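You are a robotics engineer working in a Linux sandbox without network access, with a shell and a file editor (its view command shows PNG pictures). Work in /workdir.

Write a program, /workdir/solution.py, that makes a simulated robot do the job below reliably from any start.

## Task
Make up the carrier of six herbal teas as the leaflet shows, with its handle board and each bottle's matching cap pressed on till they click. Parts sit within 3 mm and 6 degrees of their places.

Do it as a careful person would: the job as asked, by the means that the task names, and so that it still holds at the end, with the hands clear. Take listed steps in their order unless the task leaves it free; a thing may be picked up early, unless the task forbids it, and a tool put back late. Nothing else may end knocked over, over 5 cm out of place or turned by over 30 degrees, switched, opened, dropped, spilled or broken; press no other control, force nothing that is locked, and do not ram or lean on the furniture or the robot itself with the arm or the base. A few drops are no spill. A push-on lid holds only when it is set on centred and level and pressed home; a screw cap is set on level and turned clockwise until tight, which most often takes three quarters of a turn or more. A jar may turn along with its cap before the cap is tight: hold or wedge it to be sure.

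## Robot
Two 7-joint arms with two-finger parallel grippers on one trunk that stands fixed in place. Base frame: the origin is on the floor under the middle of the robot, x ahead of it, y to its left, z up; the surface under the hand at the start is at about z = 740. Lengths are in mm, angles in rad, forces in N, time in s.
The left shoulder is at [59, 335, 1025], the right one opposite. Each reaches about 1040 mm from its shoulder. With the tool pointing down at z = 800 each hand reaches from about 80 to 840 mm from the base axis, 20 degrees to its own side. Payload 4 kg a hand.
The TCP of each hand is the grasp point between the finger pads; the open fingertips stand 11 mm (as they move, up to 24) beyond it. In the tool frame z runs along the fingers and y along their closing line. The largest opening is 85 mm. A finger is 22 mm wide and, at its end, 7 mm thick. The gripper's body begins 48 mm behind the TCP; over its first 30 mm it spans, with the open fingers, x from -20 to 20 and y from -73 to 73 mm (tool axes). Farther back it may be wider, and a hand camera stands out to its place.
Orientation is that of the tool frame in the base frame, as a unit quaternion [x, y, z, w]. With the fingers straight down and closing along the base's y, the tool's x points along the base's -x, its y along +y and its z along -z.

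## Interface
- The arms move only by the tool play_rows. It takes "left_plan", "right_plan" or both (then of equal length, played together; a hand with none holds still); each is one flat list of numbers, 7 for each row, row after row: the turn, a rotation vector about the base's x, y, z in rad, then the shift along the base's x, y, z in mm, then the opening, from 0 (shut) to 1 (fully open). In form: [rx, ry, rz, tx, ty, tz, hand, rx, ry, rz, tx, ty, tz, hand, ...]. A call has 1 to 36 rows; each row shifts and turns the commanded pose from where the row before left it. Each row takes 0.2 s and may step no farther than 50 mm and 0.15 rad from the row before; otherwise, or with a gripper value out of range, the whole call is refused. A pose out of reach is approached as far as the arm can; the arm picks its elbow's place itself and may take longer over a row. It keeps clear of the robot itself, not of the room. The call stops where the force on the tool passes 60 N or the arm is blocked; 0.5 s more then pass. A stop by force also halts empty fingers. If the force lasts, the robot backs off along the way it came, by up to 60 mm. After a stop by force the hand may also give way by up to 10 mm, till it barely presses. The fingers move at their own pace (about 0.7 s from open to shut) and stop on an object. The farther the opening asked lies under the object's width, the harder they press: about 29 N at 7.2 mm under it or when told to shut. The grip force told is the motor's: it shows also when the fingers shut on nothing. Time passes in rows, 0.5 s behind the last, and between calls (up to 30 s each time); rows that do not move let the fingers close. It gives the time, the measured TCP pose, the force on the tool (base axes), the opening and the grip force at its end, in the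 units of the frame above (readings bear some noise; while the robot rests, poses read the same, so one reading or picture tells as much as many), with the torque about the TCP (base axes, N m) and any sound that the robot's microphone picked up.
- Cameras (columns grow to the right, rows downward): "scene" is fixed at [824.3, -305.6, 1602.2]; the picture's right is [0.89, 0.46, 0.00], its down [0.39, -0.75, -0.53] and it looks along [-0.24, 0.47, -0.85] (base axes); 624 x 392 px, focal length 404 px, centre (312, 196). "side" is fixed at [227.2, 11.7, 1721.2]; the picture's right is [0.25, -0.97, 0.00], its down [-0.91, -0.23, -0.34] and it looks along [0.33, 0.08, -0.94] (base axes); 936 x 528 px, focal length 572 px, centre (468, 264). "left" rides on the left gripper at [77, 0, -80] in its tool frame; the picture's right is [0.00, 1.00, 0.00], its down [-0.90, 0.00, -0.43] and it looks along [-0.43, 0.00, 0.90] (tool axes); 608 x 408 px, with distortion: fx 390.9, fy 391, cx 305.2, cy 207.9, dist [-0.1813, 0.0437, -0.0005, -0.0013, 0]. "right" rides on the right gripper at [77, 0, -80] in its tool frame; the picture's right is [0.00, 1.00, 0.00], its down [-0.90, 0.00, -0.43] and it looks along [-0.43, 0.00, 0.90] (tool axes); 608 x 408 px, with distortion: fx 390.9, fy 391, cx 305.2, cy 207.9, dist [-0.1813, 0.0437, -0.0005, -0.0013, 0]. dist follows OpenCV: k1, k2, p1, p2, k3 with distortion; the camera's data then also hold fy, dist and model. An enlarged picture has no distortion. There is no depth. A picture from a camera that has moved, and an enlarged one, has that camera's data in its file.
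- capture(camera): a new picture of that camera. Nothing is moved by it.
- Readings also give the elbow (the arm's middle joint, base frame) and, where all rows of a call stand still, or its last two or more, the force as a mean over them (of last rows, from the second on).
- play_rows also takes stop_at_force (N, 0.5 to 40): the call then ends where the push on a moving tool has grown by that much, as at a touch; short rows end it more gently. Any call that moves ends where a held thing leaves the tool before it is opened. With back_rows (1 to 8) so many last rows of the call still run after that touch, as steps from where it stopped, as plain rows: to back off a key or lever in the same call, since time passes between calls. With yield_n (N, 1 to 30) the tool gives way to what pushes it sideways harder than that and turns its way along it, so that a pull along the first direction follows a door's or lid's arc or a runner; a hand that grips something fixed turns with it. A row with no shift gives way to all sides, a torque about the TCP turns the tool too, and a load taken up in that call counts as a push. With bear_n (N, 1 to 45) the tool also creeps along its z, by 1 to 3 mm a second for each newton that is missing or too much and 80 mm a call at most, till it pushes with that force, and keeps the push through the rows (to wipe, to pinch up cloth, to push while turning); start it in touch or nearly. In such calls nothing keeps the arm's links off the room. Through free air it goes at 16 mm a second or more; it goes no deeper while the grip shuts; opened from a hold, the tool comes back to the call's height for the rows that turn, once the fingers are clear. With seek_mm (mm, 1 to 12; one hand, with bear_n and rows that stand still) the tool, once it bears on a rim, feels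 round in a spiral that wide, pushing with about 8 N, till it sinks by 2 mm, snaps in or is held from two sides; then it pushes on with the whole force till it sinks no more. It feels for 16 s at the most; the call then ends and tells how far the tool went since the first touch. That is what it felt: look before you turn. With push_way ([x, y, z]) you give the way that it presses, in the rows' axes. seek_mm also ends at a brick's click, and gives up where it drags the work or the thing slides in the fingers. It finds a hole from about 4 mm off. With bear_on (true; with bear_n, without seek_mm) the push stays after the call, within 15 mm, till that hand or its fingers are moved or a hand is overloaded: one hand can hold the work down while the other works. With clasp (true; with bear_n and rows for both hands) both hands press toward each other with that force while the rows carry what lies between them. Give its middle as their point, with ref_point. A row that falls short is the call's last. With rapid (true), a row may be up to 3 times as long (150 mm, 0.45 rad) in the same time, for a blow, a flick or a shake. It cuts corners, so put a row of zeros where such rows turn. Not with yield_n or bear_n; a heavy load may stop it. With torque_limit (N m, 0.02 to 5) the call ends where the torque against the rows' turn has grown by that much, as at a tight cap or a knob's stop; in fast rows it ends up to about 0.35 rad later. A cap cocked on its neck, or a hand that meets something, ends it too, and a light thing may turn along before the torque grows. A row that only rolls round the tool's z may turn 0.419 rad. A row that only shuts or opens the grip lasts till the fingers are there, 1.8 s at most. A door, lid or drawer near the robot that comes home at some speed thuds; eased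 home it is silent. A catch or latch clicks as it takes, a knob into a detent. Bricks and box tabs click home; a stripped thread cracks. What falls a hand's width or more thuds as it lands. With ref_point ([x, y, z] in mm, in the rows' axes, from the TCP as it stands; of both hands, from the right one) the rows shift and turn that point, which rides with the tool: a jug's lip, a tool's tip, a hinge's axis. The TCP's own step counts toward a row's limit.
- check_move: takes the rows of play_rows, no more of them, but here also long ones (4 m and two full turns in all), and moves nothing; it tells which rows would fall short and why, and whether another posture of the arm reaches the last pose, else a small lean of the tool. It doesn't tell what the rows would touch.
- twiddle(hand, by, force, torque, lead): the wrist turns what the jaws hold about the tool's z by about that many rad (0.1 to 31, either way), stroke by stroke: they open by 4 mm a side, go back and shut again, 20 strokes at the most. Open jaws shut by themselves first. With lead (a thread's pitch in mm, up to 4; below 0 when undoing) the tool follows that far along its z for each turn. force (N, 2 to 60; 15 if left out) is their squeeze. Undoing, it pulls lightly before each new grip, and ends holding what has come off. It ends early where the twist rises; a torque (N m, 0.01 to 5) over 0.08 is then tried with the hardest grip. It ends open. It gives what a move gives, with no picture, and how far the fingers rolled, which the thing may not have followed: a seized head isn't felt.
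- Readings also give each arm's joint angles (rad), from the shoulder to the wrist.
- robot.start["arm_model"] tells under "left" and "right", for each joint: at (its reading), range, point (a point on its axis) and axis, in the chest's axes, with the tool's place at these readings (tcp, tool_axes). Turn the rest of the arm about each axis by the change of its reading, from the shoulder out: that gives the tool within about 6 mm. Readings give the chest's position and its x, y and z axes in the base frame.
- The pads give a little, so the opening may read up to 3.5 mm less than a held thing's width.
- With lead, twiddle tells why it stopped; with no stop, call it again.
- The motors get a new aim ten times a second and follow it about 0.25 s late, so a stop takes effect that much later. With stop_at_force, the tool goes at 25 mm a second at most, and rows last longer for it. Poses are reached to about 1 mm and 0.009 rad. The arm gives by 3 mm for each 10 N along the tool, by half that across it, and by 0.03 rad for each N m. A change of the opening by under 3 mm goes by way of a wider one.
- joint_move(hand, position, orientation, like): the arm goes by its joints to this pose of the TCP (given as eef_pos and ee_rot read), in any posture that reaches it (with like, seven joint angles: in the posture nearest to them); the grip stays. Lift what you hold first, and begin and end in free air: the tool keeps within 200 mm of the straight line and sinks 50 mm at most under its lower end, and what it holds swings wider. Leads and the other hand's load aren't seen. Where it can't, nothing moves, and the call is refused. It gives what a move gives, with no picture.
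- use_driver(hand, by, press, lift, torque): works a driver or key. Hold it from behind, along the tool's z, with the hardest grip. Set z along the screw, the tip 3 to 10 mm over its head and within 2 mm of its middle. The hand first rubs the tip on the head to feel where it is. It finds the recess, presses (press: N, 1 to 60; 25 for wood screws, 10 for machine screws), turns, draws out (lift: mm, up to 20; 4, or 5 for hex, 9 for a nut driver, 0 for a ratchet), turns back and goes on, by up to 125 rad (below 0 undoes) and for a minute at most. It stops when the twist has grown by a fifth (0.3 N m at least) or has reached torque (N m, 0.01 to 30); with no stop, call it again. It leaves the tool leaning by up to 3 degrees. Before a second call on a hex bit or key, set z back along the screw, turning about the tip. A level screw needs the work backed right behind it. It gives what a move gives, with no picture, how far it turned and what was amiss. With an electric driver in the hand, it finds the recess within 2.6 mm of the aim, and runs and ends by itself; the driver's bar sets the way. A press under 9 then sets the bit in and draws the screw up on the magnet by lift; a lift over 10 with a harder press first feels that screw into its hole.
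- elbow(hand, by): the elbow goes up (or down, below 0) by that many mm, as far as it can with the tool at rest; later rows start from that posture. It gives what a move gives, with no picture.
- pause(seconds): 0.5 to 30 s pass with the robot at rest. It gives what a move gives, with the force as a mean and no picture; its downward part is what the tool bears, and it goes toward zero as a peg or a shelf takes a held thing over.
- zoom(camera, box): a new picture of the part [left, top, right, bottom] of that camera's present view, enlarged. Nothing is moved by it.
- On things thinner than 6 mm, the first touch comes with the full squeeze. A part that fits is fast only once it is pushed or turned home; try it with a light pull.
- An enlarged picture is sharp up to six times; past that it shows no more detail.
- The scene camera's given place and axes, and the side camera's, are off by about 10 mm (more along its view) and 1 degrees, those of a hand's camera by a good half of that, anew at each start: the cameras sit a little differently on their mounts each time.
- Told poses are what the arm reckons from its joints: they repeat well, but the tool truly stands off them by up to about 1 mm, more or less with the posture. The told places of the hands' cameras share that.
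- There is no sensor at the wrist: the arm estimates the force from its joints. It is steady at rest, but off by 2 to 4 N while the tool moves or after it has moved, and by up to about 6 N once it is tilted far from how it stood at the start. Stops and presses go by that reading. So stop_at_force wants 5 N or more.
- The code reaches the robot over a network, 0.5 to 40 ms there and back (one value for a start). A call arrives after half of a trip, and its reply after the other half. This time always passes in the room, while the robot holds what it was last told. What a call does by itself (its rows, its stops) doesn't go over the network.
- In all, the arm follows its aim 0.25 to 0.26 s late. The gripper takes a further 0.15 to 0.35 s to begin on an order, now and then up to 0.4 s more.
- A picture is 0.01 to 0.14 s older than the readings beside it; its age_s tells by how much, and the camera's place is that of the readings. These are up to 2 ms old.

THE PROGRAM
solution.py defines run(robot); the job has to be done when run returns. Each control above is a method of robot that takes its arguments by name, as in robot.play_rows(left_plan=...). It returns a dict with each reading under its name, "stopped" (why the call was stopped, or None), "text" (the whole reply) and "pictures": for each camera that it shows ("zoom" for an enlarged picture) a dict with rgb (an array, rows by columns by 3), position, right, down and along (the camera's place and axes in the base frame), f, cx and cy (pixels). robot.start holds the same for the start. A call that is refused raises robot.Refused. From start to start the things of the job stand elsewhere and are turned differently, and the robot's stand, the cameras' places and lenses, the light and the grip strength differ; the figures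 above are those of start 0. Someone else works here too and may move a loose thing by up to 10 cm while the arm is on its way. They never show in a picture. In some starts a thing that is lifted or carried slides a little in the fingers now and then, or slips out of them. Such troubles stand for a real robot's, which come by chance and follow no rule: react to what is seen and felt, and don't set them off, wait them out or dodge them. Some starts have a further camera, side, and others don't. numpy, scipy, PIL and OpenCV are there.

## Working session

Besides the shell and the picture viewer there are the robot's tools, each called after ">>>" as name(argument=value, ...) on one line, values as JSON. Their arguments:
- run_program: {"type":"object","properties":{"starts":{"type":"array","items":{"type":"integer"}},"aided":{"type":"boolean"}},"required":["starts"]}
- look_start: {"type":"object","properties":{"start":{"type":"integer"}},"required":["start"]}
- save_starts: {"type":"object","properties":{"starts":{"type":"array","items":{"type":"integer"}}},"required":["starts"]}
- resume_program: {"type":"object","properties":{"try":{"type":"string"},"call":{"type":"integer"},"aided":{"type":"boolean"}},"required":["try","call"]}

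Start 0 reads:
time: 0.0
left_eef_pos: [474.3, 265.0, 1026.2]
left_ee_rot: [0.0, 1.0, 0.0, 0.0]
left_force: [0.0, 0.0, 0.0]
left_ft_torque: [0.0, 0.0, 0.0]
left_opening: 85.2
left_grasp_force: 0.0
left_joint angles: [-0.171, 0.321, -0.442, 1.571, 0.141, 1.281, 2.85]
left_elbow: [186.9, 358.1, 1425.1]
right_eef_pos: [503.0, -206.5, 1038.9]
right_ee_rot: [0.0, 1.0, 0.0, 0.0]
right_force: [0.0, 0.0, 0.0]
right_ft_torque: [0.0, 0.0, 0.0]
right_opening: 85.2
right_grasp_force: 0.0
right_joint angles: [-0.297, 0.531, -0.948, 1.396, 0.429, 1.428, 2.498]
right_elbow: [257.0, -398.9, 1389.8]
chest position: [0.1, 0.1, 1024.8]
chest axes: [[1.0, 0.0, 0.0], [0.0, 1.0, 0.0], [0.0, 0.0, 1.0]]
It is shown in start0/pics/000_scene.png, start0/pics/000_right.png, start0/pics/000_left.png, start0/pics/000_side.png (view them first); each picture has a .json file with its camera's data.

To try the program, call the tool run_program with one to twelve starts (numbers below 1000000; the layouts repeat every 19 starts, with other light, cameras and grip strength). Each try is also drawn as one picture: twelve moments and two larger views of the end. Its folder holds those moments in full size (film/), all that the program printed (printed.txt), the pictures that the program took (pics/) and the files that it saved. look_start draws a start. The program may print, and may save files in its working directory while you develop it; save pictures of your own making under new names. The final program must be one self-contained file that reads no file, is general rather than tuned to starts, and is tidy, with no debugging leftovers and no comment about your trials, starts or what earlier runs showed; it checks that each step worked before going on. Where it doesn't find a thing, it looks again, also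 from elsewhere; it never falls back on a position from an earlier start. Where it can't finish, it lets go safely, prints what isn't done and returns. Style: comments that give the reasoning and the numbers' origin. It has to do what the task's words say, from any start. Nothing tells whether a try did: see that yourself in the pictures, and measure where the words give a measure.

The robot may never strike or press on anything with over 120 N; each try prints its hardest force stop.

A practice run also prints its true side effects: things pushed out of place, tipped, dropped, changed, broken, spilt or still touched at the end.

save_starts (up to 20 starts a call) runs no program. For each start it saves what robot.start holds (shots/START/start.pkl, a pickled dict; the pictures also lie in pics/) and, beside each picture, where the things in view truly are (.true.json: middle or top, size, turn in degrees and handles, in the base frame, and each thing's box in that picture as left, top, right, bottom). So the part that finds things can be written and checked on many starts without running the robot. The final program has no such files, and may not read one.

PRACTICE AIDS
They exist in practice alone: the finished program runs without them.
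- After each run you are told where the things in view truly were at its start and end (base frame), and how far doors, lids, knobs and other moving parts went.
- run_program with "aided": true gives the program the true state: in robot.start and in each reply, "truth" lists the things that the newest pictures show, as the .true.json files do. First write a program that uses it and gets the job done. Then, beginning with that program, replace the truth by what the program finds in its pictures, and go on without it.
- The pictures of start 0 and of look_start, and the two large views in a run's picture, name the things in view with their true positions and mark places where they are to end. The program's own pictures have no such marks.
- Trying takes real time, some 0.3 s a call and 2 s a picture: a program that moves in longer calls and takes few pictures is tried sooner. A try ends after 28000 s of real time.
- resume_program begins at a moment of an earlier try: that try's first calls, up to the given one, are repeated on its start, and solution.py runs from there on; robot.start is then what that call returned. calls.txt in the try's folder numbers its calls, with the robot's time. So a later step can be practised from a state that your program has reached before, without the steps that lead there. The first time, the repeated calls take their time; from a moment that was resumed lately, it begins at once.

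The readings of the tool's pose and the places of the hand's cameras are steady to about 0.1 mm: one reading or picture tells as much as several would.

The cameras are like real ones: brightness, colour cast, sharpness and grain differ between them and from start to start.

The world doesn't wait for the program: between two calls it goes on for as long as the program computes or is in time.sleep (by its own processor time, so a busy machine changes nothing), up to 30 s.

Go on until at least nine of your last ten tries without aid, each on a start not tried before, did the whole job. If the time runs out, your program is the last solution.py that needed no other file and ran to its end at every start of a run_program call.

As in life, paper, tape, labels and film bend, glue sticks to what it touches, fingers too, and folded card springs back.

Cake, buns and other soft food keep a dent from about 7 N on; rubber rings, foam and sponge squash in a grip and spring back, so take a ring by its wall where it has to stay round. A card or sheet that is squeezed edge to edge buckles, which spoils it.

```bash
cd /workdir; ls -laR . | head -60; nproc; free -g; python3 -c "import cv2, numpy, scipy; print(cv2.__version__, numpy.__version__, scipy.__version__)"; python3 --version; pip list 2>/dev/null
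```

```text
.:
total 16
drwxr-xr-x  4 agent agent 4096 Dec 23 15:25 .
drwxr-xr-x 22 root  root  4096 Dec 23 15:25 ..
drwxr-xr-x  2 agent agent 4096 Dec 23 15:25 pics
drwxr-xr-x  3 agent agent 4096 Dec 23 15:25 start0

./pics:
total 8
drwxr-xr-x 2 agent agent 4096 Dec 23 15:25 .
drwxr-xr-x 4 agent agent 4096 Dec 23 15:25 ..

./start0:
total 12
drwxr-xr-x 3 agent agent 4096 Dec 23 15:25 .
drwxr-xr-x 4 agent agent 4096 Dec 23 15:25 ..
drwxr-xr-x 2 agent agent 4096 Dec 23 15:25 pics

./start0/pics:
total 1780
drwxr-xr-x 2 agent agent   4096 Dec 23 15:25 .
drwxr-xr-x 3 agent agent   4096 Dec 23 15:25 ..
-rw-r--r-- 1 agent agent    274 Jan  1  1970 000_left.json
-rw-r--r-- 1 agent agent 359115 Jan  1  1970 000_left.png
-rw-r--r-- 1 agent agent    274 Jan  1  1970 000_right.json
-rw-r--r-- 1 agent agent 296760 Jan  1  1970 000_right.png
-rw-r--r-- 1 agent agent    196 Jan  1  1970 000_scene.json
-rw-r--r-- 1 agent agent 430208 Jan  1  1970 000_scene.png
-rw-r--r-- 1 agent agent    195 Jan  1  1970 000_side.json
-rw-r--r-- 1 agent agent 703235 Jan  1  1970 000_side.png
2
               total        used        free      shared  buff/cache   available
Mem:               3           0           3           0           0           3
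Swap:              0           0           0
4.12.0 2.3.5 1.16.1
Python 3.13.15
```

View /workdir/start0/pics/000_scene.png

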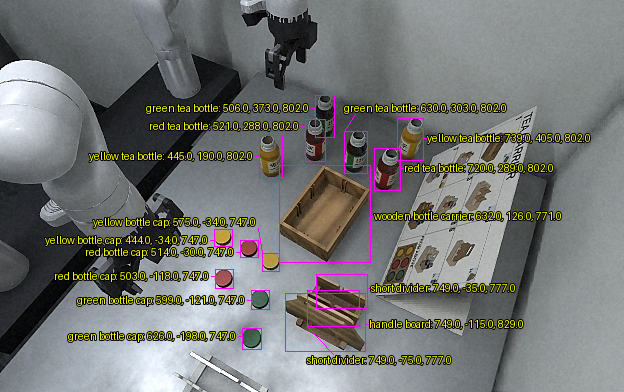

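View /workdir/start0/pics/000_side.png

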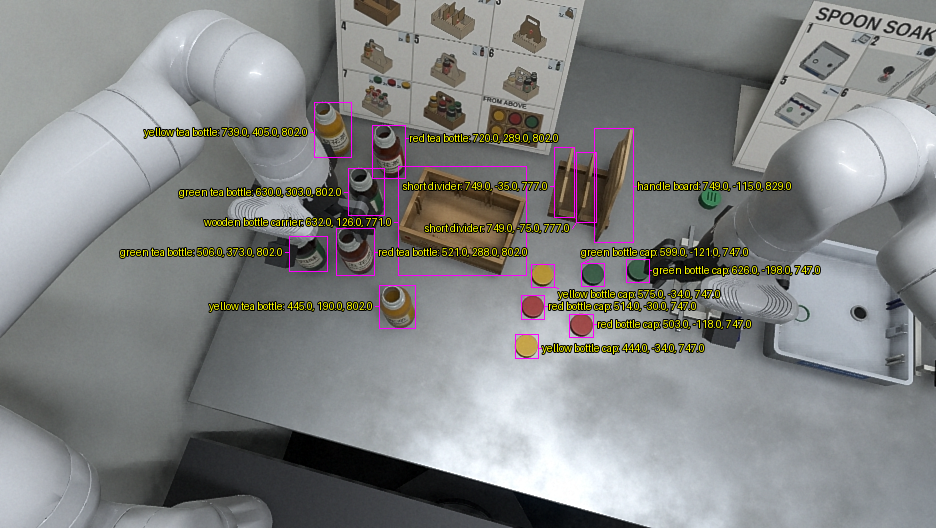

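View /workdir/start0/pics/000_left.png

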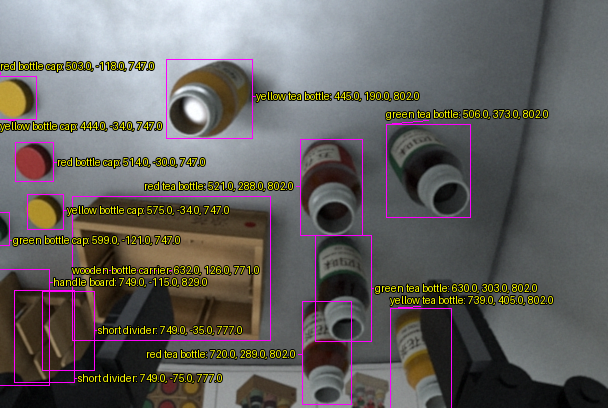

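View /workdir/start0/pics/000_right.png

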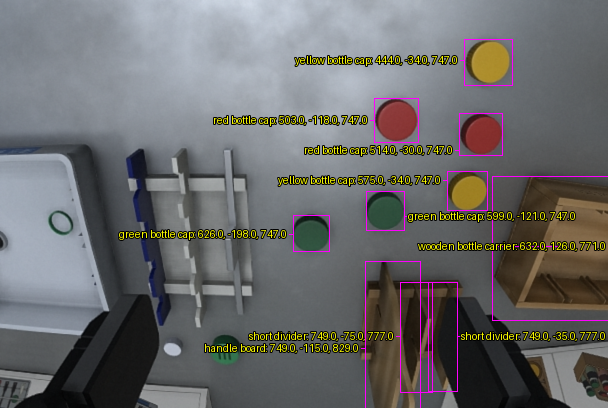

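>>> save_starts(starts=[0,1,2,3,4,5,6,7,8,9,10,11,12,13,14,15,16,17,18])

```text
shots/0: start.pkl, pics/000_scene.true.json, pics/000_right.true.json, pics/000_left.true.json, pics/000_side.true.json
shots/1: start.pkl, pics/000_scene.true.json, pics/000_right.true.json, pics/000_left.true.json, pics/000_side.true.json
shots/2: start.pkl, pics/000_scene.true.json, pics/000_right.true.json, pics/000_left.true.json, pics/000_side.true.json
shots/3: start.pkl, pics/000_scene.true.json, pics/000_right.true.json, pics/000_left.true.json, pics/000_side.true.json
shots/4: start.pkl, pics/000_scene.true.json, pics/000_right.true.json, pics/000_left.true.json, pics/000_side.true.json
shots/5: start.pkl, pics/000_scene.true.json, pics/000_right.true.json, pics/000_left.true.json, pics/000_side.true.json
shots/6: start.pkl, pics/000_scene.true.json, pics/000_right.true.json, pics/000_left.true.json, pics/000_side.true.json
shots/7: start.pkl, pics/000_scene.true.json, pics/000_right.true.json, pics/000_left.true.json, pics/000_side.true.json
shots/8: start.pkl, pics/000_scene.true.json, pics/000_right.true.json, pics/000_left.true.json, pics/000_side.true.json
shots/9: start.pkl, pics/000_scene.true.json, pics/000_right.true.json, pics/000_left.true.json, pics/000_side.true.json
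shots/10: start.pkl, pics/000_scene.true.json, pics/000_right.true.json, pics/000_left.true.json, pics/000_side.true.json
shots/11: start.pkl, pics/000_scene.true.json, pics/000_right.true.json, pics/000_left.true.json, pics/000_side.true.json
shots/12: start.pkl, pics/000_scene.true.json, pics/000_right.true.json, pics/000_left.true.json, pics/000_side.true.json
shots/13: start.pkl, pics/000_scene.true.json, pics/000_right.true.json, pics/000_left.true.json, pics/000_side.true.json
shots/14: start.pkl, pics/000_scene.true.json, pics/000_right.true.json, pics/000_left.true.json, pics/000_side.true.json
shots/15: start.pkl, pics/000_scene.true.json, pics/000_right.true.json, pics/000_left.true.json, pics/000_side.true.json
shots/16: start.pkl, pics/000_scene.true.json, pics/000_right.true.json, pics/000_left.true.json, pics/000_side.true.json
shots/17: start.pkl, pics/000_scene.true.json, pics/000_right.true.json, pics/000_left.true.json, pics/000_side.true.json
shots/18: start.pkl, pics/000_scene.true.json, pics/000_right.true.json, pics/000_left.true.json, pics/000_side.true.json
```

```bash
cd /workdir; cat start0/pics/*.json; ls -R shots | head -40
```

```text
{"position": [397.1, 264.4, 1106.5], "right": [0.0011, 1.0, 0.0001], "down": [0.9028, -0.0011, 0.4302], "along": [0.4302, -0.0004, -0.9028], "f": 390.9, "cx": 305.2, "cy": 207.9, "fy": 391.0, "dist": [-0.1813, 0.0437, -0.0005, -0.0013, 0], "model": "radial", "age_s": 0.054}{"position": [426.3, -206.5, 1118.3], "right": [0.0021, 1.0, 0.0005], "down": [0.9025, -0.002, 0.4308], "along": [0.4308, -0.0004, -0.9025], "f": 390.9, "cx": 305.2, "cy": 207.9, "fy": 391.0, "dist": [-0.1813, 0.0437, -0.0005, -0.0013, 0], "model": "radial", "age_s": 0.025}{"position": [824.3, -305.6, 1602.2], "right": [0.8875, 0.4607, 0.0],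 "down": [0.3918, -0.7547, -0.5263], "along": [-0.2425, 0.4671, -0.8503], "f": 404.0, "cx": 312.0, "cy": 196.0, "age_s": 0.089}{"position": [227.2, 11.7, 1721.2], "right": [0.2477, -0.9688, 0.0], "down": [-0.9109, -0.2328, -0.3407], "along": [0.3301, 0.0844, -0.9402], "f": 571.8, "cx": 468.0, "cy": 264.0, "age_s": 0.117}shots:
0
1
10
11
12
13
14
15
16
17
18
2
3
4
5
6
7
8
9

shots/0:
pics
start.pkl

shots/0/pics:
000_left.json
000_left.png
000_left.true.json
000_right.json
000_right.png
000_right.true.json
000_scene.json
000_scene.png
000_scene.true.json
000_side.json
000_side.png
000_side.true.json

shots/1:
```

```bash
cd /workdir; cat shots/0/pics/000_scene.true.json; echo; python3 -c "
import pickle
s=pickle.load(open('shots/0/start.pkl','rb'))
for k,v in s.items():
    if k=='pictures':
        for c,p in v.items(): print(c,{a:(b if a!='rgb' else b.shape) for a,b in p.items()})
    else: print(k,repr(v))
"
```

```text
{"time_s": 0.0, "things": [{"name": "wooden bottle carrier", "centre": [632.0, 126.0, 771.0], "size": [191.0, 131.0, 62.0], "yaw": -95.0, "tilt": 0, "foot_top_z": [740.0, 802.0], "box": [279, 165, 370, 262]}, {"name": "short divider", "centre": [749.0, -35.0, 777.0], "size": [113.0, 5.0, 66.0], "yaw": 0.0, "tilt": 0, "foot_top_z": [744.0, 810.0], "box": [316, 274, 367, 308]}, {"name": "short divider", "centre": [749.0, -75.0, 777.0], "size": [113.0, 5.0, 66.0], "yaw": 0.0, "tilt": 0, "foot_top_z": [744.0, 810.0], "box": [307, 290, 359, 326]}, {"name": "yellow tea bottle", "centre": [445.0, 190.0, 802.0], "size": [51.0, 51.0, 124.0], "yaw": -4.0, "tilt": 0, "foot_top_z": [740.0, 864.0], "box": [259, 135, 282, 177]}, {"name": "yellow tea bottle", "centre": [739.0, 405.0, 802.0], "size": [51.0, 51.0, 124.0], "yaw": 34.0, "tilt": 0, "foot_top_z": [740.0,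 864.0], "box": [397, 118, 423, 160]}, {"name": "red tea bottle", "centre": [720.0, 289.0, 802.0], "size": [51.0, 51.0, 124.0], "yaw": 9.0, "tilt": 0, "foot_top_z": [740.0, 864.0], "box": [374, 148, 400, 190]}, {"name": "red tea bottle", "centre": [521.0, 288.0, 802.0], "size": [51.0, 51.0, 124.0], "yaw": 50.0, "tilt": 0, "foot_top_z": [740.0, 864.0], "box": [305, 119, 325, 161]}, {"name": "green tea bottle", "centre": [630.0, 303.0, 802.0], "size": [51.0, 51.0, 124.0], "yaw": -11.0, "tilt": 0, "foot_top_z": [740.0, 864.0], "box": [344, 131, 367, 173]}, {"name": "green tea bottle", "centre": [506.0, 373.0, 802.0], "size": [51.0, 51.0, 124.0], "yaw": 14.0, "tilt": 0, "foot_top_z": [740.0, 864.0], "box": [315, 95, 334, 137]}, {"name": "handle board", "centre": [749.0, -115.0, 829.0], "size": [173.0, 5.0, 170.0], "yaw": 0.0, "tilt": 0, "foot_top_z": [744.0, 914.0], "box": [285, 293, 365, 351]}, {"name": "yellow bottle cap", "centre": [575.0, -34.0, 747.0], "size": [38.0, 38.0, 15.0], "yaw": 62.0, "tilt": 0, "foot_top_z": [740.0, 755.0], "box": [262, 253, 279, 271]}, {"name": "yellow bottle cap", "centre": [444.0, -34.0, 747.0], "size": [38.0, 38.0, 15.0], "yaw": 71.0, "tilt": 0, "foot_top_z": [740.0, 755.0], "box": [214, 229, 232, 246]}, {"name": "red bottle cap", "centre": [503.0, -118.0, 747.0], "size": [38.0, 38.0, 15.0], "yaw": 108.0, "tilt": 0, "foot_top_z": [740.0, 755.0], "box": [215, 269, 233, 288]}, {"name": "red bottle cap", "centre": [514.0, -30.0, 747.0], "size": [38.0, 38.0, 15.0], "yaw": 90.0, "tilt": 0, "foot_top_z": [740.0, 755.0], "box": [240, 240, 258, 257]}, {"name": "green bottle cap", "centre": [626.0, -198.0, 747.0], "size": [38.0, 38.0, 15.0], "yaw": 119.0, "tilt": 0, "foot_top_z": [740.0, 755.0], "box": [242, 328, 261, 349]}, {"name": "green bottle cap",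 "centre": [599.0, -121.0, 747.0], "size": [38.0, 38.0, 15.0], "yaw": 93.0, "tilt": 0, "foot_top_z": [740.0, 755.0], "box": [251, 290, 269, 309]}]}
stopped None
text 'time: 0.0\nleft_eef_pos: [474.3, 265.0, 1026.2]\nleft_ee_rot: [0.0, 1.0, 0.0, 0.0]\nleft_force: [0.0, 0.0, 0.0]\nleft_ft_torque: [0.0, 0.0, 0.0]\nleft_opening: 85.2\nleft_grasp_force: 0.0\nleft_joint angles: [-0.171, 0.321, -0.442, 1.571, 0.141, 1.281, 2.85]\nleft_elbow: [186.9, 358.1, 1425.1]\nright_eef_pos: [503.0, -206.5, 1038.9]\nright_ee_rot: [0.0, 1.0, 0.0, 0.0]\nright_force: [0.0, 0.0, 0.0]\nright_ft_torque: [0.0, 0.0, 0.0]\nright_opening: 85.2\nright_grasp_force: 0.0\nright_joint angles: [-0.297, 0.531, -0.948, 1.396, 0.429, 1.428, 2.498]\nright_elbow: [257.0, -398.9, 1389.8]\nchest position: [0.1, 0.1, 1024.8]\nchest axes: [[1.0, 0.0, 0.0], [0.0, 1.0, 0.0], [0.0, 0.0, 1.0]]'
time 0.0
left_eef_pos [474.3, 265.0, 1026.2]
left_ee_rot [0.0, 1.0, 0.0, 0.0]
left_force [0.0, 0.0, 0.0]
left_ft_torque [0.0, 0.0, 0.0]
left_opening 85.2
left_grasp_force 0.0
left_joint angles [-0.171, 0.321, -0.442, 1.571, 0.141, 1.281, 2.85]
left_elbow [186.9, 358.1, 1425.1]
right_eef_pos [503.0, -206.5, 1038.9]
right_ee_rot [0.0, 1.0, 0.0, 0.0]
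right_force [0.0, 0.0, 0.0]
right_ft_torque [0.0, 0.0, 0.0]
right_opening 85.2
right_grasp_force 0.0
right_joint angles [-0.297, 0.531, -0.948, 1.396, 0.429, 1.428, 2.498]
right_elbow [257.0, -398.9, 1389.8]
chest position [0.1, 0.1, 1024.8]
chest axes [[1.0, 0.0, 0.0], [0.0, 1.0, 0.0], [0.0, 0.0, 1.0]]
scene {'position': array([ 824.3, -305.6, 1602.2]), 'right': array([0.8875, 0.4607, 0.    ]), 'down': array([ 0.3918, -0.7547, -0.5263]), 'along': array([-0.2425,  0.4671, -0.8503]), 'f': 404.0, 'cx': 312.0, 'cy': 196.0, 'age_s': 0.089, 'rgb': (392, 624, 3)}
right {'position': array([ 426.3, -206.5, 1118.3]), 'right': array([2.1e-03, 1.0e+00, 5.0e-04]), 'down': array([ 0.9025, -0.002 ,  0.4308]), 'along': array([ 4.308e-01, -4.000e-04, -9.025e-01]), 'f': 390.9, 'cx': 305.2, 'cy': 207.9, 'fy': 391.0, 'dist': array([-0.1813,  0.0437, -0.0005, -0.0013,  0.    ]), 'model': 'radial', 'age_s': 0.025, 'rgb': (408, 608, 3)}
left {'position': array([ 397.1,  264.4, 1106.5]), 'right': array([1.1e-03, 1.0e+00, 1.0e-04]), 'down': array([ 0.9028, -0.0011,  0.4302]), 'along': array([ 4.302e-01, -4.000e-04, -9.028e-01]), 'f': 390.9, 'cx': 305.2, 'cy': 207.9, 'fy': 391.0, 'dist': array([-0.1813,  0.0437, -0.0005, -0.0013,  0.    ]), 'model': 'radial', 'age_s': 0.054, 'rgb': (408, 608, 3)}
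side {'position': array([ 227.2,   11.7, 1721.2]), 'right': array([ 0.2477, -0.9688,  0.    ]), 'down': array([-0.9109, -0.2328, -0.3407]), 'along': array([ 0.3301,  0.0844, -0.9402]), 'f': 571.8, 'cx': 468.0, 'cy': 264.0, 'age_s': 0.117, 'rgb': (528, 936, 3)}
arm_model {'left': {'at': [-0.17052, 0.32149, -0.44104, 1.57115, 0.1412, 1.2809, 2.8503], 'range': [[-3.05433, 3.05433], [-2.19911, 2.19911], [-3.05433, 3.05433], [0.03491, 2.53073], [-3.05433, 3.05433], [-2.04204, 2.04204], [-3.05433, 3.05433]], 'point': [[60.0, 330.0, -128.4], [59.1, 335.3, 0.0], [123.5, 352.9, 199.6], [187.5, 358.0, 400.1], [377.2, 294.6, 341.3], [474.4, 265.3, 311.0], [474.3, 265.1, 143.5]], 'axis': [[0.0, 0.0, -1.0], [-0.1698, 0.9855, 0.0], [0.3114, 0.0536, 0.9488], [0.2456, 0.9599, -0.1349], [0.9179, -0.2751, -0.2861], [0.2871, 0.9579, 0.0], [-0.0003, 0.0001, -1.0]], 'slides': [False, False, False, False, False, False, False], 'tcp': [474.3, 265.1, 1.5], 'tool_axes': [[-1.0, -0.0001, 0.0003], [-0.0001, 1.0, 0.0001], [-0.0003, 0.0001, -1.0]]}, 'right': {'at': [-0.29688, 0.53128, -0.94824, 1.39609, 0.42848, 1.42838, 2.49704], 'range': [[-3.05433, 3.05433], [-2.19911, 2.19911], [-3.05433, 3.05433], [0.03491, 2.53073], [-3.05433, 3.05433], [-2.04204, 2.04204], [-3.05433, 3.05433]], 'point': [[60.0, -330.0, -128.4], [58.4, -335.1, 0.0], [158.5, -372.4, 181.4], [257.2, -398.7, 365.4], [419.0, -270.0, 338.6], [502.8, -206.9, 323.7], [502.8, -206.6, 156.2]], 'axis': [[0.0, 0.0, 1.0], [0.2926, 0.9562, 0.0], [-0.4844, 0.1482, -0.8622], [-0.4992, 0.7625, 0.4116], [-0.7917, -0.5944, 0.141], [-0.6004, 0.7997, 0.0002], [-0.0006, -0.0007, 1.0]], 'slides': [False, False, False, False, False, False, False], 'tcp': [502.9, -206.5, 14.2], 'tool_axes': [[-1.0, 0.0005, -0.0006], [0.0005, 1.0, 0.0007], [0.0006, 0.0007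, -1.0]]}}
```

```bash
cd /workdir; mkdir -p v; python3 -c "
import cv2, numpy as np
ims=[cv2.imread(f'shots/{i}/pics/000_scene.png') for i in range(19)]
print([i.shape for i in ims])
for k in range(0,19,6):
    l=ims[k:k+6]
    while len(l)<6: l.append(np.zeros_like(ims[0]))
    l=[cv2.resize(x,(624,392)) for x in l]
    cv2.imwrite(f'v/scenes{k}.png',np.vstack([np.hstack(l[0:3]),np.hstack(l[3:6])]))
"
```

```text
[(392, 624, 3), (392, 624, 3), (392, 624, 3), (392, 624, 3), (392, 624, 3), (392, 624, 3), (392, 624, 3), (392, 624, 3), (392, 624, 3), (392, 624, 3), (392, 624, 3), (392, 624, 3), (392, 624, 3), (392, 624, 3), (392, 624, 3), (392, 624, 3), (392, 624, 3), (392, 624, 3), (392, 624, 3)]
```

View /workdir/v/scenes0.png

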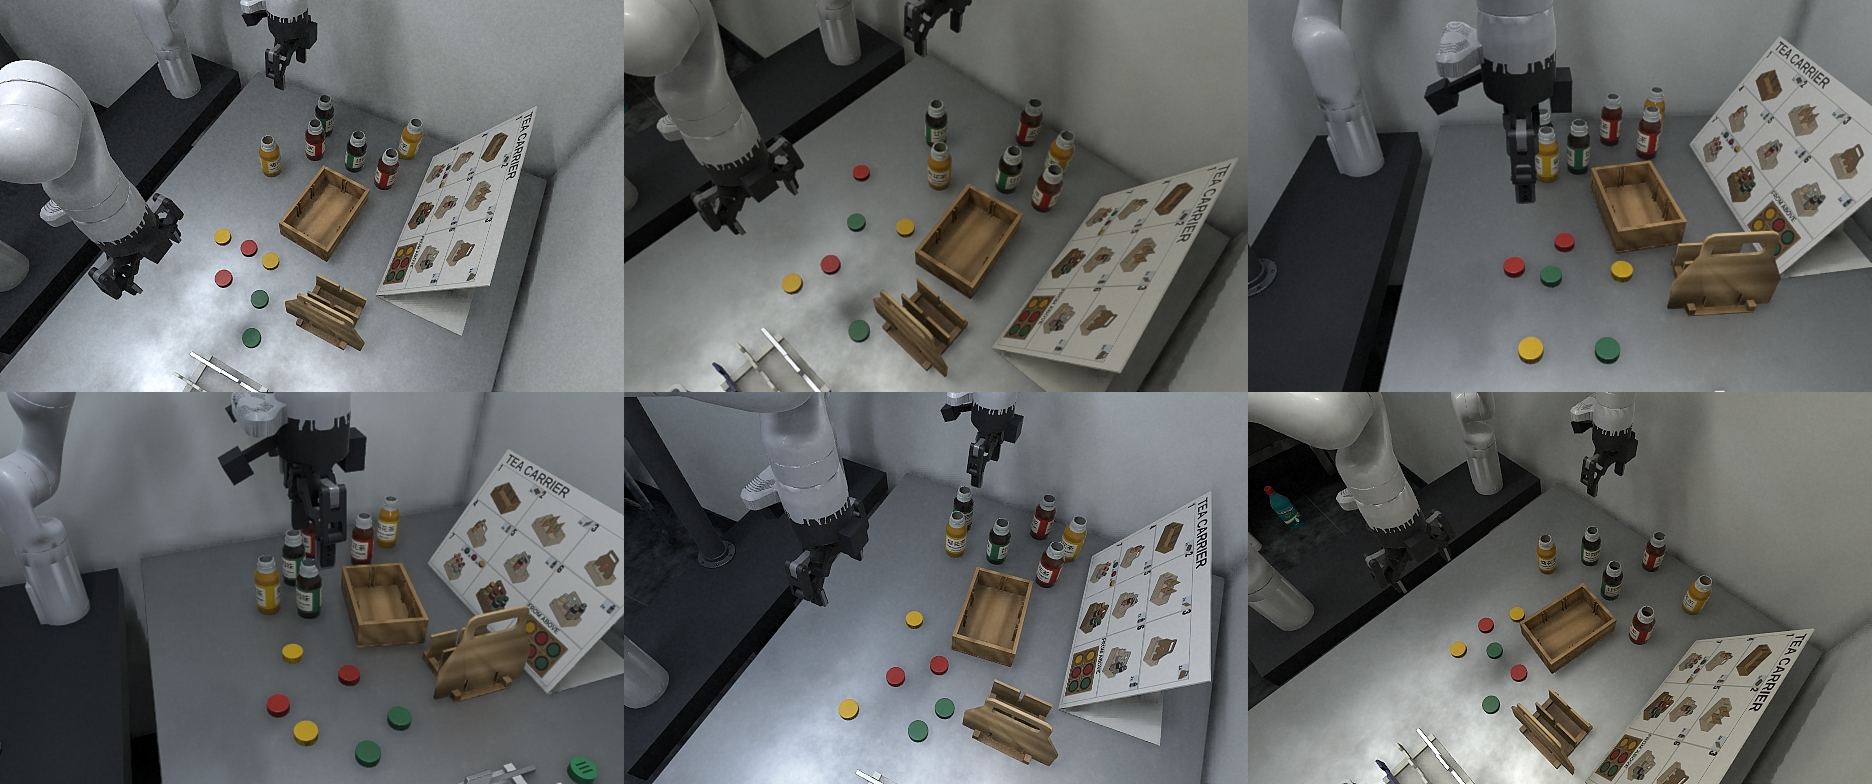

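View /workdir/v/scenes6.png

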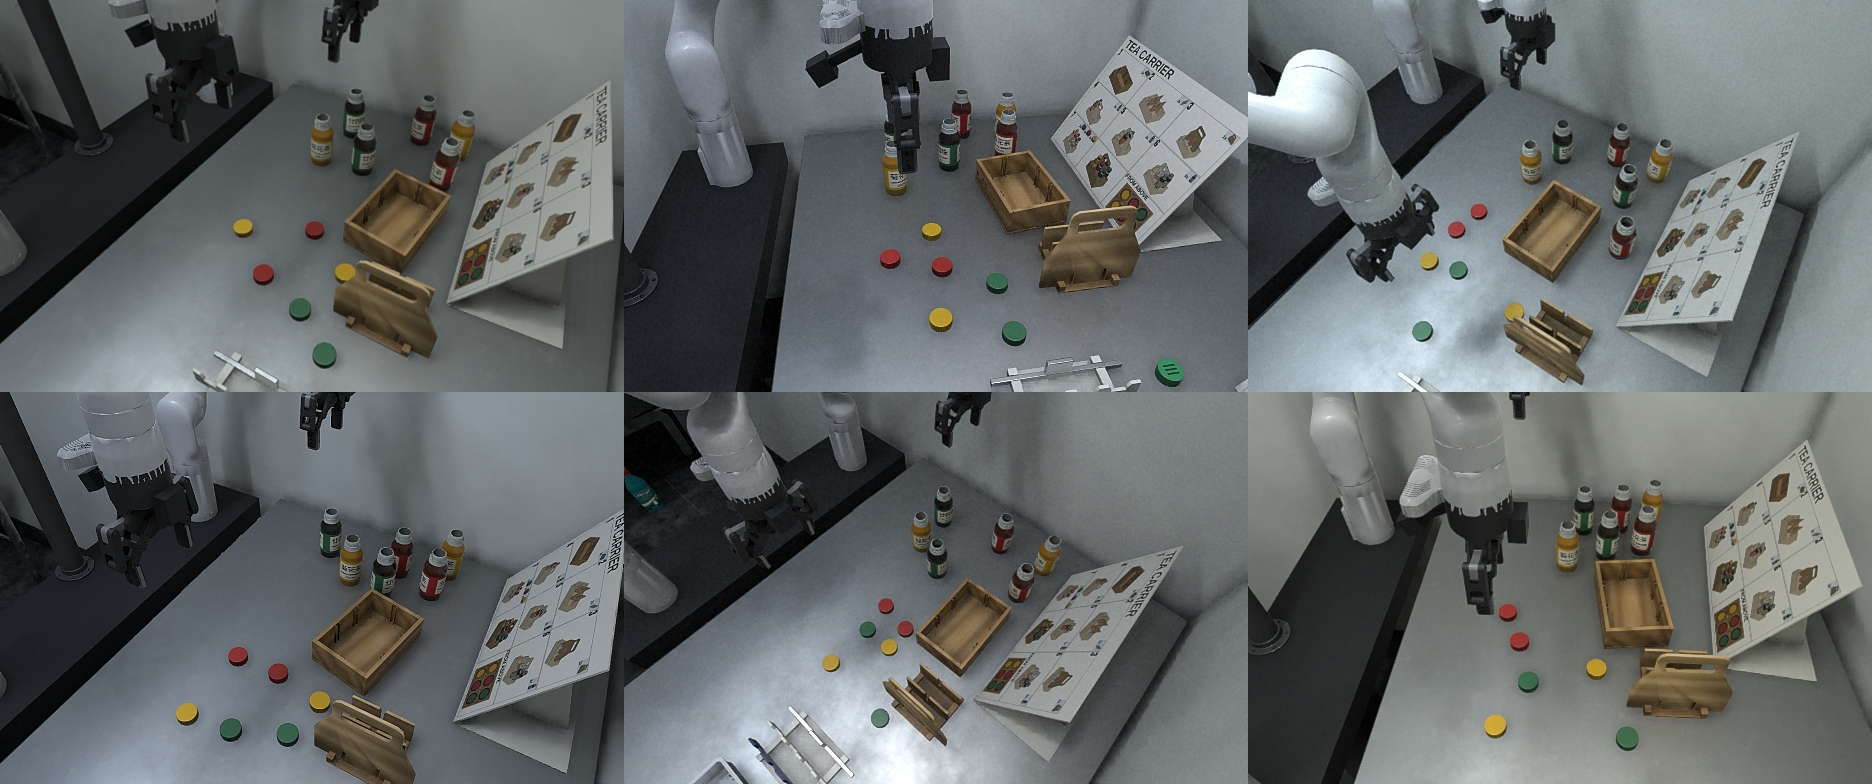

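```bash
cd /workdir; python3 -c "
import json,pickle,glob
for i in range(19):
    s=pickle.load(open(f'shots/{i}/start.pkl','rb'))
    T={}
    for f in glob.glob(f'shots/{i}/pics/*.true.json'):
        for t in json.load(open(f))['things']:
            T[(t['name'],tuple(t['centre']))]=t
    print('==',i,list(s['pictures']),s['left_eef_pos'],s['right_eef_pos'],s['chest position'],'scene',s['pictures']['scene']['position'], len(T))
    out=[]
    for (n,c),t in T.items():
        if 'tea' in n or 'cap' in n: out.append(n[0]+('B' if 'tea' in n else 'c')+'(%d,%d)'%c[:2])
        else: print('  ',n,c,t['size'],t['yaw'])
    print('  ',' '.join(out), set(tuple(t['size']) for (n,c),t in T.items() if 'tea' in n or 'cap' in n))
"
```

```text
== 0 ['scene', 'right', 'left', 'side'] [474.3, 265.0, 1026.2] [503.0, -206.5, 1038.9] [0.1, 0.1, 1024.8] scene [ 824.3 -305.6 1602.2] 16
   wooden bottle carrier (632.0, 126.0, 771.0) [191.0, 131.0, 62.0] -95.0
   short divider (749.0, -35.0, 777.0) [113.0, 5.0, 66.0] 0.0
   short divider (749.0, -75.0, 777.0) [113.0, 5.0, 66.0] 0.0
   handle board (749.0, -115.0, 829.0) [173.0, 5.0, 170.0] 0.0
   yB(445,190) yB(739,405) rB(720,289) rB(521,288) gB(630,303) gB(506,373) yc(575,-34) yc(444,-34) rc(503,-118) rc(514,-30) gc(626,-198) gc(599,-121) {(38.0, 38.0, 15.0), (51.0, 51.0, 124.0)}
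== 1 ['scene', 'right', 'left', 'side'] [481.4, 252.4, 1056.3] [518.3, -162.0, 1016.1] [0.1, 0.0, 1024.8] scene [ 939.2 -254.3 1560.2] 16
   wooden bottle carrier (700.0, 107.0, 771.0) [191.0, 131.0, 62.0] -82.0
   short divider (749.0, -35.0, 777.0) [113.0, 5.0, 66.0] 0.0
   short divider (749.0, -75.0, 777.0) [113.0, 5.0, 66.0] 0.0
   handle board (749.0, -115.0, 829.0) [173.0, 5.0, 170.0] 0.0
   yB(548,186) yB(721,387) rB(752,296) rB(617,420) gB(664,280) gB(461,271) yc(577,47) yc(503,-189) rc(526,-113) rc(404,82) gc(667,-163) gc(492,-13) {(38.0, 38.0, 15.0), (51.0, 51.0, 124.0)}
== 2 ['scene', 'right', 'left', 'side'] [469.2, 273.7, 1062.2] [442.3, -125.2, 1054.1] [-0.0, -0.2, 1024.9] scene [ 458.  -578.1 1393.4] 16
   wooden bottle carrier (650.0, 115.0, 771.0) [191.0, 131.0, 62.0] -83.0
   short divider (749.0, -35.0, 777.0) [113.0, 5.0, 66.0] 0.0
   short divider (749.0, -75.0, 777.0) [113.0, 5.0, 66.0] 0.0
   handle board (749.0, -115.0, 829.0) [173.0, 5.0, 170.0] 0.0
   yB(483,255) yB(751,410) rB(721,323) rB(643,386) gB(554,278) gB(476,331) yc(600,-34) yc(435,-178) rc(410,-11) rc(505,44) gc(552,-186) gc(474,-36) {(38.0, 38.0, 15.0), (51.0, 51.0, 124.0)}
== 3 ['scene', 'right', 'left', 'side'] [525.3, 334.7, 1009.5] [446.7, -109.9, 1095.3] [-0.1, 0.1, 1024.9] scene [ 292.7 -596.5 1390.9] 16
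   wooden bottle carrier (671.0, 121.0, 771.0) [191.0, 131.0, 62.0] -102.0
   short divider (749.0, -35.0, 777.0) [113.0, 5.0, 66.0] 0.0
   short divider (749.0, -75.0, 777.0) [113.0, 5.0, 66.0] 0.0
   handle board (749.0, -115.0, 829.0) [173.0, 5.0, 170.0] 0.0
   yB(460,211) yB(804,373) rB(710,314) rB(609,375) gB(535,173) gB(538,290) yc(467,60) yc(436,-117) rc(410,-50) rc(546,-23) gc(514,-181) gc(588,-136) {(38.0, 38.0, 15.0), (51.0, 51.0, 124.0)}
== 4 ['scene', 'right', 'left', 'side'] [521.6, 284.0, 1013.0] [447.2, -106.7, 1075.1] [-0.2, 0.1, 1024.7] scene [ 738.8 -378.2 1555. ] 16
   wooden bottle carrier (631.0, 123.0, 771.0) [191.0, 131.0, 62.0] -82.0
   short divider (749.0, -35.0, 777.0) [113.0, 5.0, 66.0] 0.0
   short divider (749.0, -75.0, 777.0) [113.0, 5.0, 66.0] 0.0
   handle board (753.0, -115.0, 829.0) [173.0, 5.0, 170.0] 0.0
   yB(470,278) yB(727,390) rB(703,290) rB(642,429) gB(571,303) gB(450,366) yc(476,48) yc(457,-190) rc(505,-89) rc(574,-27) gc(598,-167) gc(624,-105) {(38.0, 38.0, 15.0), (51.0, 51.0, 124.0)}
== 5 ['scene', 'right', 'left', 'side'] [514.0, 339.0, 1024.7] [451.3, -89.4, 1065.8] [0.1, 0.0, 1024.8] scene [ 908.7 -211.4 1598.2] 16
   wooden bottle carrier (609.0, 114.0, 771.0) [191.0, 131.0, 62.0] -101.0
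   short divider (749.0, -35.0, 777.0) [113.0, 5.0, 66.0] 0.0
   short divider (749.0, -75.0, 777.0) [113.0, 5.0, 66.0] 0.0
   handle board (749.0, -115.0, 829.0) [173.0, 5.0, 170.0] 0.0
   yB(432,223) yB(793,385) rB(744,226) rB(636,423) gB(611,275) gB(500,323) yc(483,61) yc(449,-103) rc(599,-43) rc(448,-14) gc(515,-45) gc(607,-137) {(38.0, 38.0, 15.0), (51.0, 51.0, 124.0)}
== 6 ['scene', 'right', 'left', 'side'] [484.7, 245.9, 1030.6] [443.8, -117.3, 1074.6] [-0.0, 0.1, 1024.8] scene [ 828.5 -502.2 1437. ] 16
   wooden bottle carrier (685.0, 117.0, 771.0) [191.0, 131.0, 62.0] -98.0
   short divider (749.0, -35.0, 777.0) [113.0, 5.0, 66.0] 0.0
   short divider (749.0, -75.0, 777.0) [113.0, 5.0, 66.0] 0.0
   handle board (749.0, -115.0, 829.0) [173.0, 5.0, 170.0] 0.0
   yB(452,229) yB(725,406) rB(723,288) rB(629,420) gB(550,247) gB(470,361) yc(647,-39) yc(420,-42) rc(517,-115) rc(547,25) gc(688,-196) gc(613,-144) {(38.0, 38.0, 15.0), (51.0, 51.0, 124.0)}
== 7 ['scene', 'right', 'left', 'side'] [476.5, 260.7, 1007.9] [436.7, -144.0, 1086.9] [0.0, 0.2, 1024.8] scene [ 404.2 -609.5 1375. ] 16
   wooden bottle carrier (697.0, 129.0, 771.0) [191.0, 131.0, 62.0] -83.0
   short divider (749.0, -35.0, 777.0) [113.0, 5.0, 66.0] 0.0
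   short divider (749.0, -75.0, 777.0) [113.0, 5.0, 66.0] 0.0
   handle board (749.0, -115.0, 829.0) [173.0, 5.0, 170.0] 0.0
   yB(437,212) yB(736,391) rB(715,305) rB(628,425) gB(571,285) gB(450,358) yc(495,55) yc(480,-158) rc(407,-6) rc(501,-42) gc(591,-202) gc(591,-96) {(38.0, 38.0, 15.0), (51.0, 51.0, 124.0)}
== 8 ['scene', 'right', 'left', 'side'] [461.9, 286.4, 1029.5] [524.0, -143.0, 1011.5] [0.0, -0.1, 1024.9] scene [ 886.4 -283.7 1607.6] 16
   wooden bottle carrier (619.0, 126.0, 771.0) [191.0, 131.0, 62.0] -93.0
   short divider (749.0, -35.0, 777.0) [113.0, 5.0, 66.0] 0.0
   short divider (749.0, -75.0, 777.0) [113.0, 5.0, 66.0] 0.0
   handle board (749.0, -115.0, 829.0) [173.0, 5.0, 170.0] 0.0
   yB(486,240) yB(745,408) rB(765,174) rB(639,400) gB(709,297) gB(515,334) yc(650,-69) yc(426,-73) rc(426,20) rc(439,86) gc(517,-196) gc(493,-56) {(38.0, 38.0, 15.0), (51.0, 51.0, 124.0)}
== 9 ['scene', 'right', 'left', 'side'] [465.8, 280.3, 1095.6] [438.6, -137.8, 1092.2] [-0.1, 0.1, 1024.8] scene [ 855.5 -463.1 1511.6] 16
   wooden bottle carrier (654.0, 121.0, 771.0) [191.0, 131.0, 62.0] -102.0
   short divider (749.0, -35.0, 777.0) [113.0, 5.0, 66.0] 0.0
   short divider (749.0, -75.0, 777.0) [113.0, 5.0, 66.0] 0.0
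   handle board (749.0, -115.0, 829.0) [173.0, 5.0, 170.0] 0.0
   yB(534,288) yB(725,415) rB(713,333) rB(623,366) gB(615,283) gB(448,353) yc(631,-39) yc(435,-177) rc(439,-27) rc(531,-22) gc(522,-164) gc(614,-123) {(38.0, 38.0, 15.0), (51.0, 51.0, 124.0)}
== 10 ['scene', 'right', 'left', 'side'] [474.1, 345.7, 1056.3] [450.8, -91.2, 1070.2] [-0.0, 0.2, 1024.8] scene [ 903.6 -213.4 1605.6] 16
   wooden bottle carrier (698.0, 109.0, 771.0) [191.0, 131.0, 62.0] -88.0
   short divider (749.0, -35.0, 777.0) [113.0, 5.0, 66.0] 0.0
   short divider (749.0, -75.0, 777.0) [113.0, 5.0, 66.0] 0.0
   handle board (749.0, -115.0, 829.0) [173.0, 5.0, 170.0] 0.0
   yB(452,231) yB(741,386) rB(738,276) rB(616,367) gB(539,195) gB(439,334) yc(597,-40) yc(524,-155) rc(593,18) rc(514,31) gc(695,-167) gc(526,-42) {(38.0, 38.0, 15.0), (51.0, 51.0, 124.0)}
== 11 ['scene', 'right', 'left', 'side'] [446.8, 309.3, 1102.9] [445.9, -111.2, 1061.0] [0.1, -0.1, 1024.7] scene [ 551.4 -518.  1507.7] 16
   wooden bottle carrier (678.0, 111.0, 771.0) [191.0, 131.0, 62.0] -84.0
   short divider (749.0, -35.0, 777.0) [113.0, 5.0, 66.0] 0.0
   short divider (749.0, -75.0, 777.0) [113.0, 5.0, 66.0] 0.0
   handle board (749.0, -115.0, 829.0) [173.0, 5.0, 170.0] 0.0
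   yB(541,242) yB(743,407) rB(718,306) rB(666,384) gB(633,282) gB(576,372) yc(608,-42) yc(431,-168) rc(454,14) rc(422,87) gc(660,-178) gc(480,-77) {(38.0, 38.0, 15.0), (51.0, 51.0, 124.0)}
== 12 ['scene', 'right', 'left', 'side'] [467.8, 275.8, 1082.2] [530.9, -112.8, 1021.7] [0.1, -0.0, 1024.8] scene [ 166.5 -890.  1495.3] 16
   wooden bottle carrier (617.0, 123.0, 771.0) [191.0, 131.0, 62.0] -96.0
   short divider (749.0, -35.0, 777.0) [113.0, 5.0, 66.0] 0.0
   short divider (749.0, -75.0, 777.0) [113.0, 5.0, 66.0] 0.0
   handle board (749.0, -115.0, 829.0) [173.0, 5.0, 170.0] 0.0
   yB(437,228) yB(723,395) rB(744,243) rB(622,394) gB(659,310) gB(499,388) yc(498,66) yc(444,-63) rc(583,-35) rc(508,-77) gc(612,-215) gc(619,-135) {(38.0, 38.0, 15.0), (51.0, 51.0, 124.0)}
== 13 ['scene', 'right', 'left', 'side'] [462.0, 285.0, 1072.1] [444.2, -121.1, 1065.9] [-0.1, -0.1, 1024.8] scene [ 239.2 -870.1 1519.1] 16
   wooden bottle carrier (681.0, 136.0, 771.0) [191.0, 131.0, 62.0] -97.0
   short divider (749.0, -35.0, 777.0) [113.0, 5.0, 66.0] 0.0
   short divider (749.0, -75.0, 777.0) [113.0, 5.0, 66.0] 0.0
   handle board (749.0, -115.0, 829.0) [173.0, 5.0, 170.0] 0.0
   yB(458,267) yB(712,389) rB(716,293) rB(607,401) gB(545,180) gB(538,293) yc(544,84) yc(406,-144) rc(426,-28) rc(523,-58) gc(509,-121) gc(637,-35) {(38.0, 38.0, 15.0), (51.0, 51.0, 124.0)}
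== 14 ['scene', 'right', 'left', 'side'] [483.7, 246.7, 1017.8] [524.8, -144.1, 1012.4] [0.2, -0.1, 1025.0] scene [ 880.2 -479.4 1469.4] 16
   wooden bottle carrier (685.0, 113.0, 771.0) [191.0, 131.0, 62.0] -87.0
   short divider (749.0, -35.0, 777.0) [113.0, 5.0, 66.0] 0.0
   short divider (749.0, -75.0, 777.0) [113.0, 5.0, 66.0] 0.0
   handle board (749.0, -115.0, 829.0) [173.0, 5.0, 170.0] 0.0
   yB(412,182) yB(719,412) rB(710,326) rB(618,388) gB(543,167) gB(517,298) yc(571,76) yc(416,-120) rc(414,-39) rc(501,-81) gc(637,-187) gc(636,-68) {(38.0, 38.0, 15.0), (51.0, 51.0, 124.0)}
== 15 ['scene', 'right', 'left', 'side'] [503.3, 374.8, 1046.0] [442.2, -124.9, 1058.6] [-0.1, 0.1, 1024.7] scene [ 901.  -398.2 1499. ] 16
   wooden bottle carrier (673.0, 135.0, 771.0) [191.0, 131.0, 62.0] -95.0
   short divider (749.0, -35.0, 777.0) [113.0, 5.0, 66.0] 0.0
   short divider (749.0, -75.0, 777.0) [113.0, 5.0, 66.0] 0.0
   handle board (749.0, -115.0, 829.0) [173.0, 5.0, 170.0] 0.0
   yB(540,230) yB(759,389) rB(726,303) rB(628,373) gB(649,280) gB(486,387) yc(540,35) yc(439,-125) rc(402,3) rc(557,-30) gc(527,-158) gc(592,-106) {(38.0, 38.0, 15.0), (51.0, 51.0, 124.0)}
== 16 ['scene', 'right', 'left', 'side'] [462.6, 285.2, 1055.1] [518.7, -162.3, 1024.4] [0.1, -0.0, 1025.0] scene [ 941.9 -181.2 1650.1] 16
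   wooden bottle carrier (616.0, 120.0, 771.0) [191.0, 131.0, 62.0] -84.0
   short divider (749.0, -35.0, 777.0) [113.0, 5.0, 66.0] 0.0
   short divider (749.0, -75.0, 777.0) [113.0, 5.0, 66.0] 0.0
   handle board (749.0, -115.0, 829.0) [173.0, 5.0, 170.0] 0.0
   yB(538,296) yB(736,383) rB(787,241) rB(630,386) gB(673,293) gB(509,385) yc(482,48) yc(475,-178) rc(385,-15) rc(520,-92) gc(707,-163) gc(482,-25) {(38.0, 38.0, 15.0), (51.0, 51.0, 124.0)}
== 17 ['scene', 'right', 'left', 'side'] [457.4, 293.5, 1086.0] [446.2, -111.1, 1053.2] [0.0, 0.1, 1024.8] scene [ 280.9 -751.  1758.5] 16
   wooden bottle carrier (614.0, 106.0, 771.0) [191.0, 131.0, 62.0] -87.0
   short divider (749.0, -35.0, 777.0) [113.0, 5.0, 66.0] 0.0
   short divider (749.0, -75.0, 777.0) [113.0, 5.0, 66.0] 0.0
   handle board (749.0, -115.0, 829.0) [173.0, 5.0, 170.0] 0.0
   yB(468,211) yB(745,387) rB(735,292) rB(656,405) gB(624,316) gB(400,323) yc(482,79) yc(508,-203) rc(396,-48) rc(466,10) gc(478,-114) gc(594,-72) {(38.0, 38.0, 15.0), (51.0, 51.0, 124.0)}
== 18 ['scene', 'right', 'left', 'side'] [473.1, 266.9, 1030.4] [510.3, -186.7, 1009.9] [-0.0, 0.0, 1024.7] scene [ 941.2 -686.4 1739. ] 16
   wooden bottle carrier (654.0, 122.0, 771.0) [191.0, 131.0, 62.0] -100.0
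   short divider (749.0, -35.0, 777.0) [113.0, 5.0, 66.0] 0.0
   short divider (749.0, -75.0, 777.0) [113.0, 5.0, 66.0] 0.0
   handle board (749.0, -115.0, 829.0) [173.0, 5.0, 170.0] 0.0
   yB(507,275) yB(712,384) rB(719,294) rB(616,382) gB(618,295) gB(468,389) yc(481,82) yc(413,-49) rc(505,-135) rc(577,-21) gc(658,-191) gc(513,-57) {(38.0, 38.0, 15.0), (51.0, 51.0, 124.0)}
```

```bash
cd /workdir; cat > solution.py <<'EOF'
import numpy as np, pickle
from scipy.spatial.transform import Rotation as Rot
def run(robot):
    r=robot.zoom(camera='side',box=[330,0,590,160])
    r=robot.zoom(camera='side',box=[390,160,540,285])
    r=robot.zoom(camera='side',box=[535,120,655,250])
    r=robot.zoom(camera='scene',box=[370,100,550,310])
    r=robot.zoom(camera='scene',box=[275,160,375,265])
    r=robot.zoom(camera='scene',box=[280,270,375,355])
    print(r['text']); print({k:(v if k!='rgb' else v.shape) for k,v in r['pictures']['zoom'].items()})
    # left hand looks at the leaflet
    R=Rot.from_rotvec([0,-0.7,0])*Rot.from_quat([0,1,0,0])
    r=robot.joint_move(hand='left',position=[680,130,1020],orientation=list(R.as_quat()))
    print(r['text'])
    r=robot.capture(camera='left')
    r=robot.zoom(camera='left',box=[100,0,500,300])
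    r=robot.play_rows(left_plan=[0,0,0,0,0,10,1])
    print(r['text']); print(r.keys(), r['pictures'].keys())
    r=robot.check_move(left_plan=[0,0,0,400,0,10,1])
    print(r['text']); print(r.keys())
EOF
```

```text
(no output)
```

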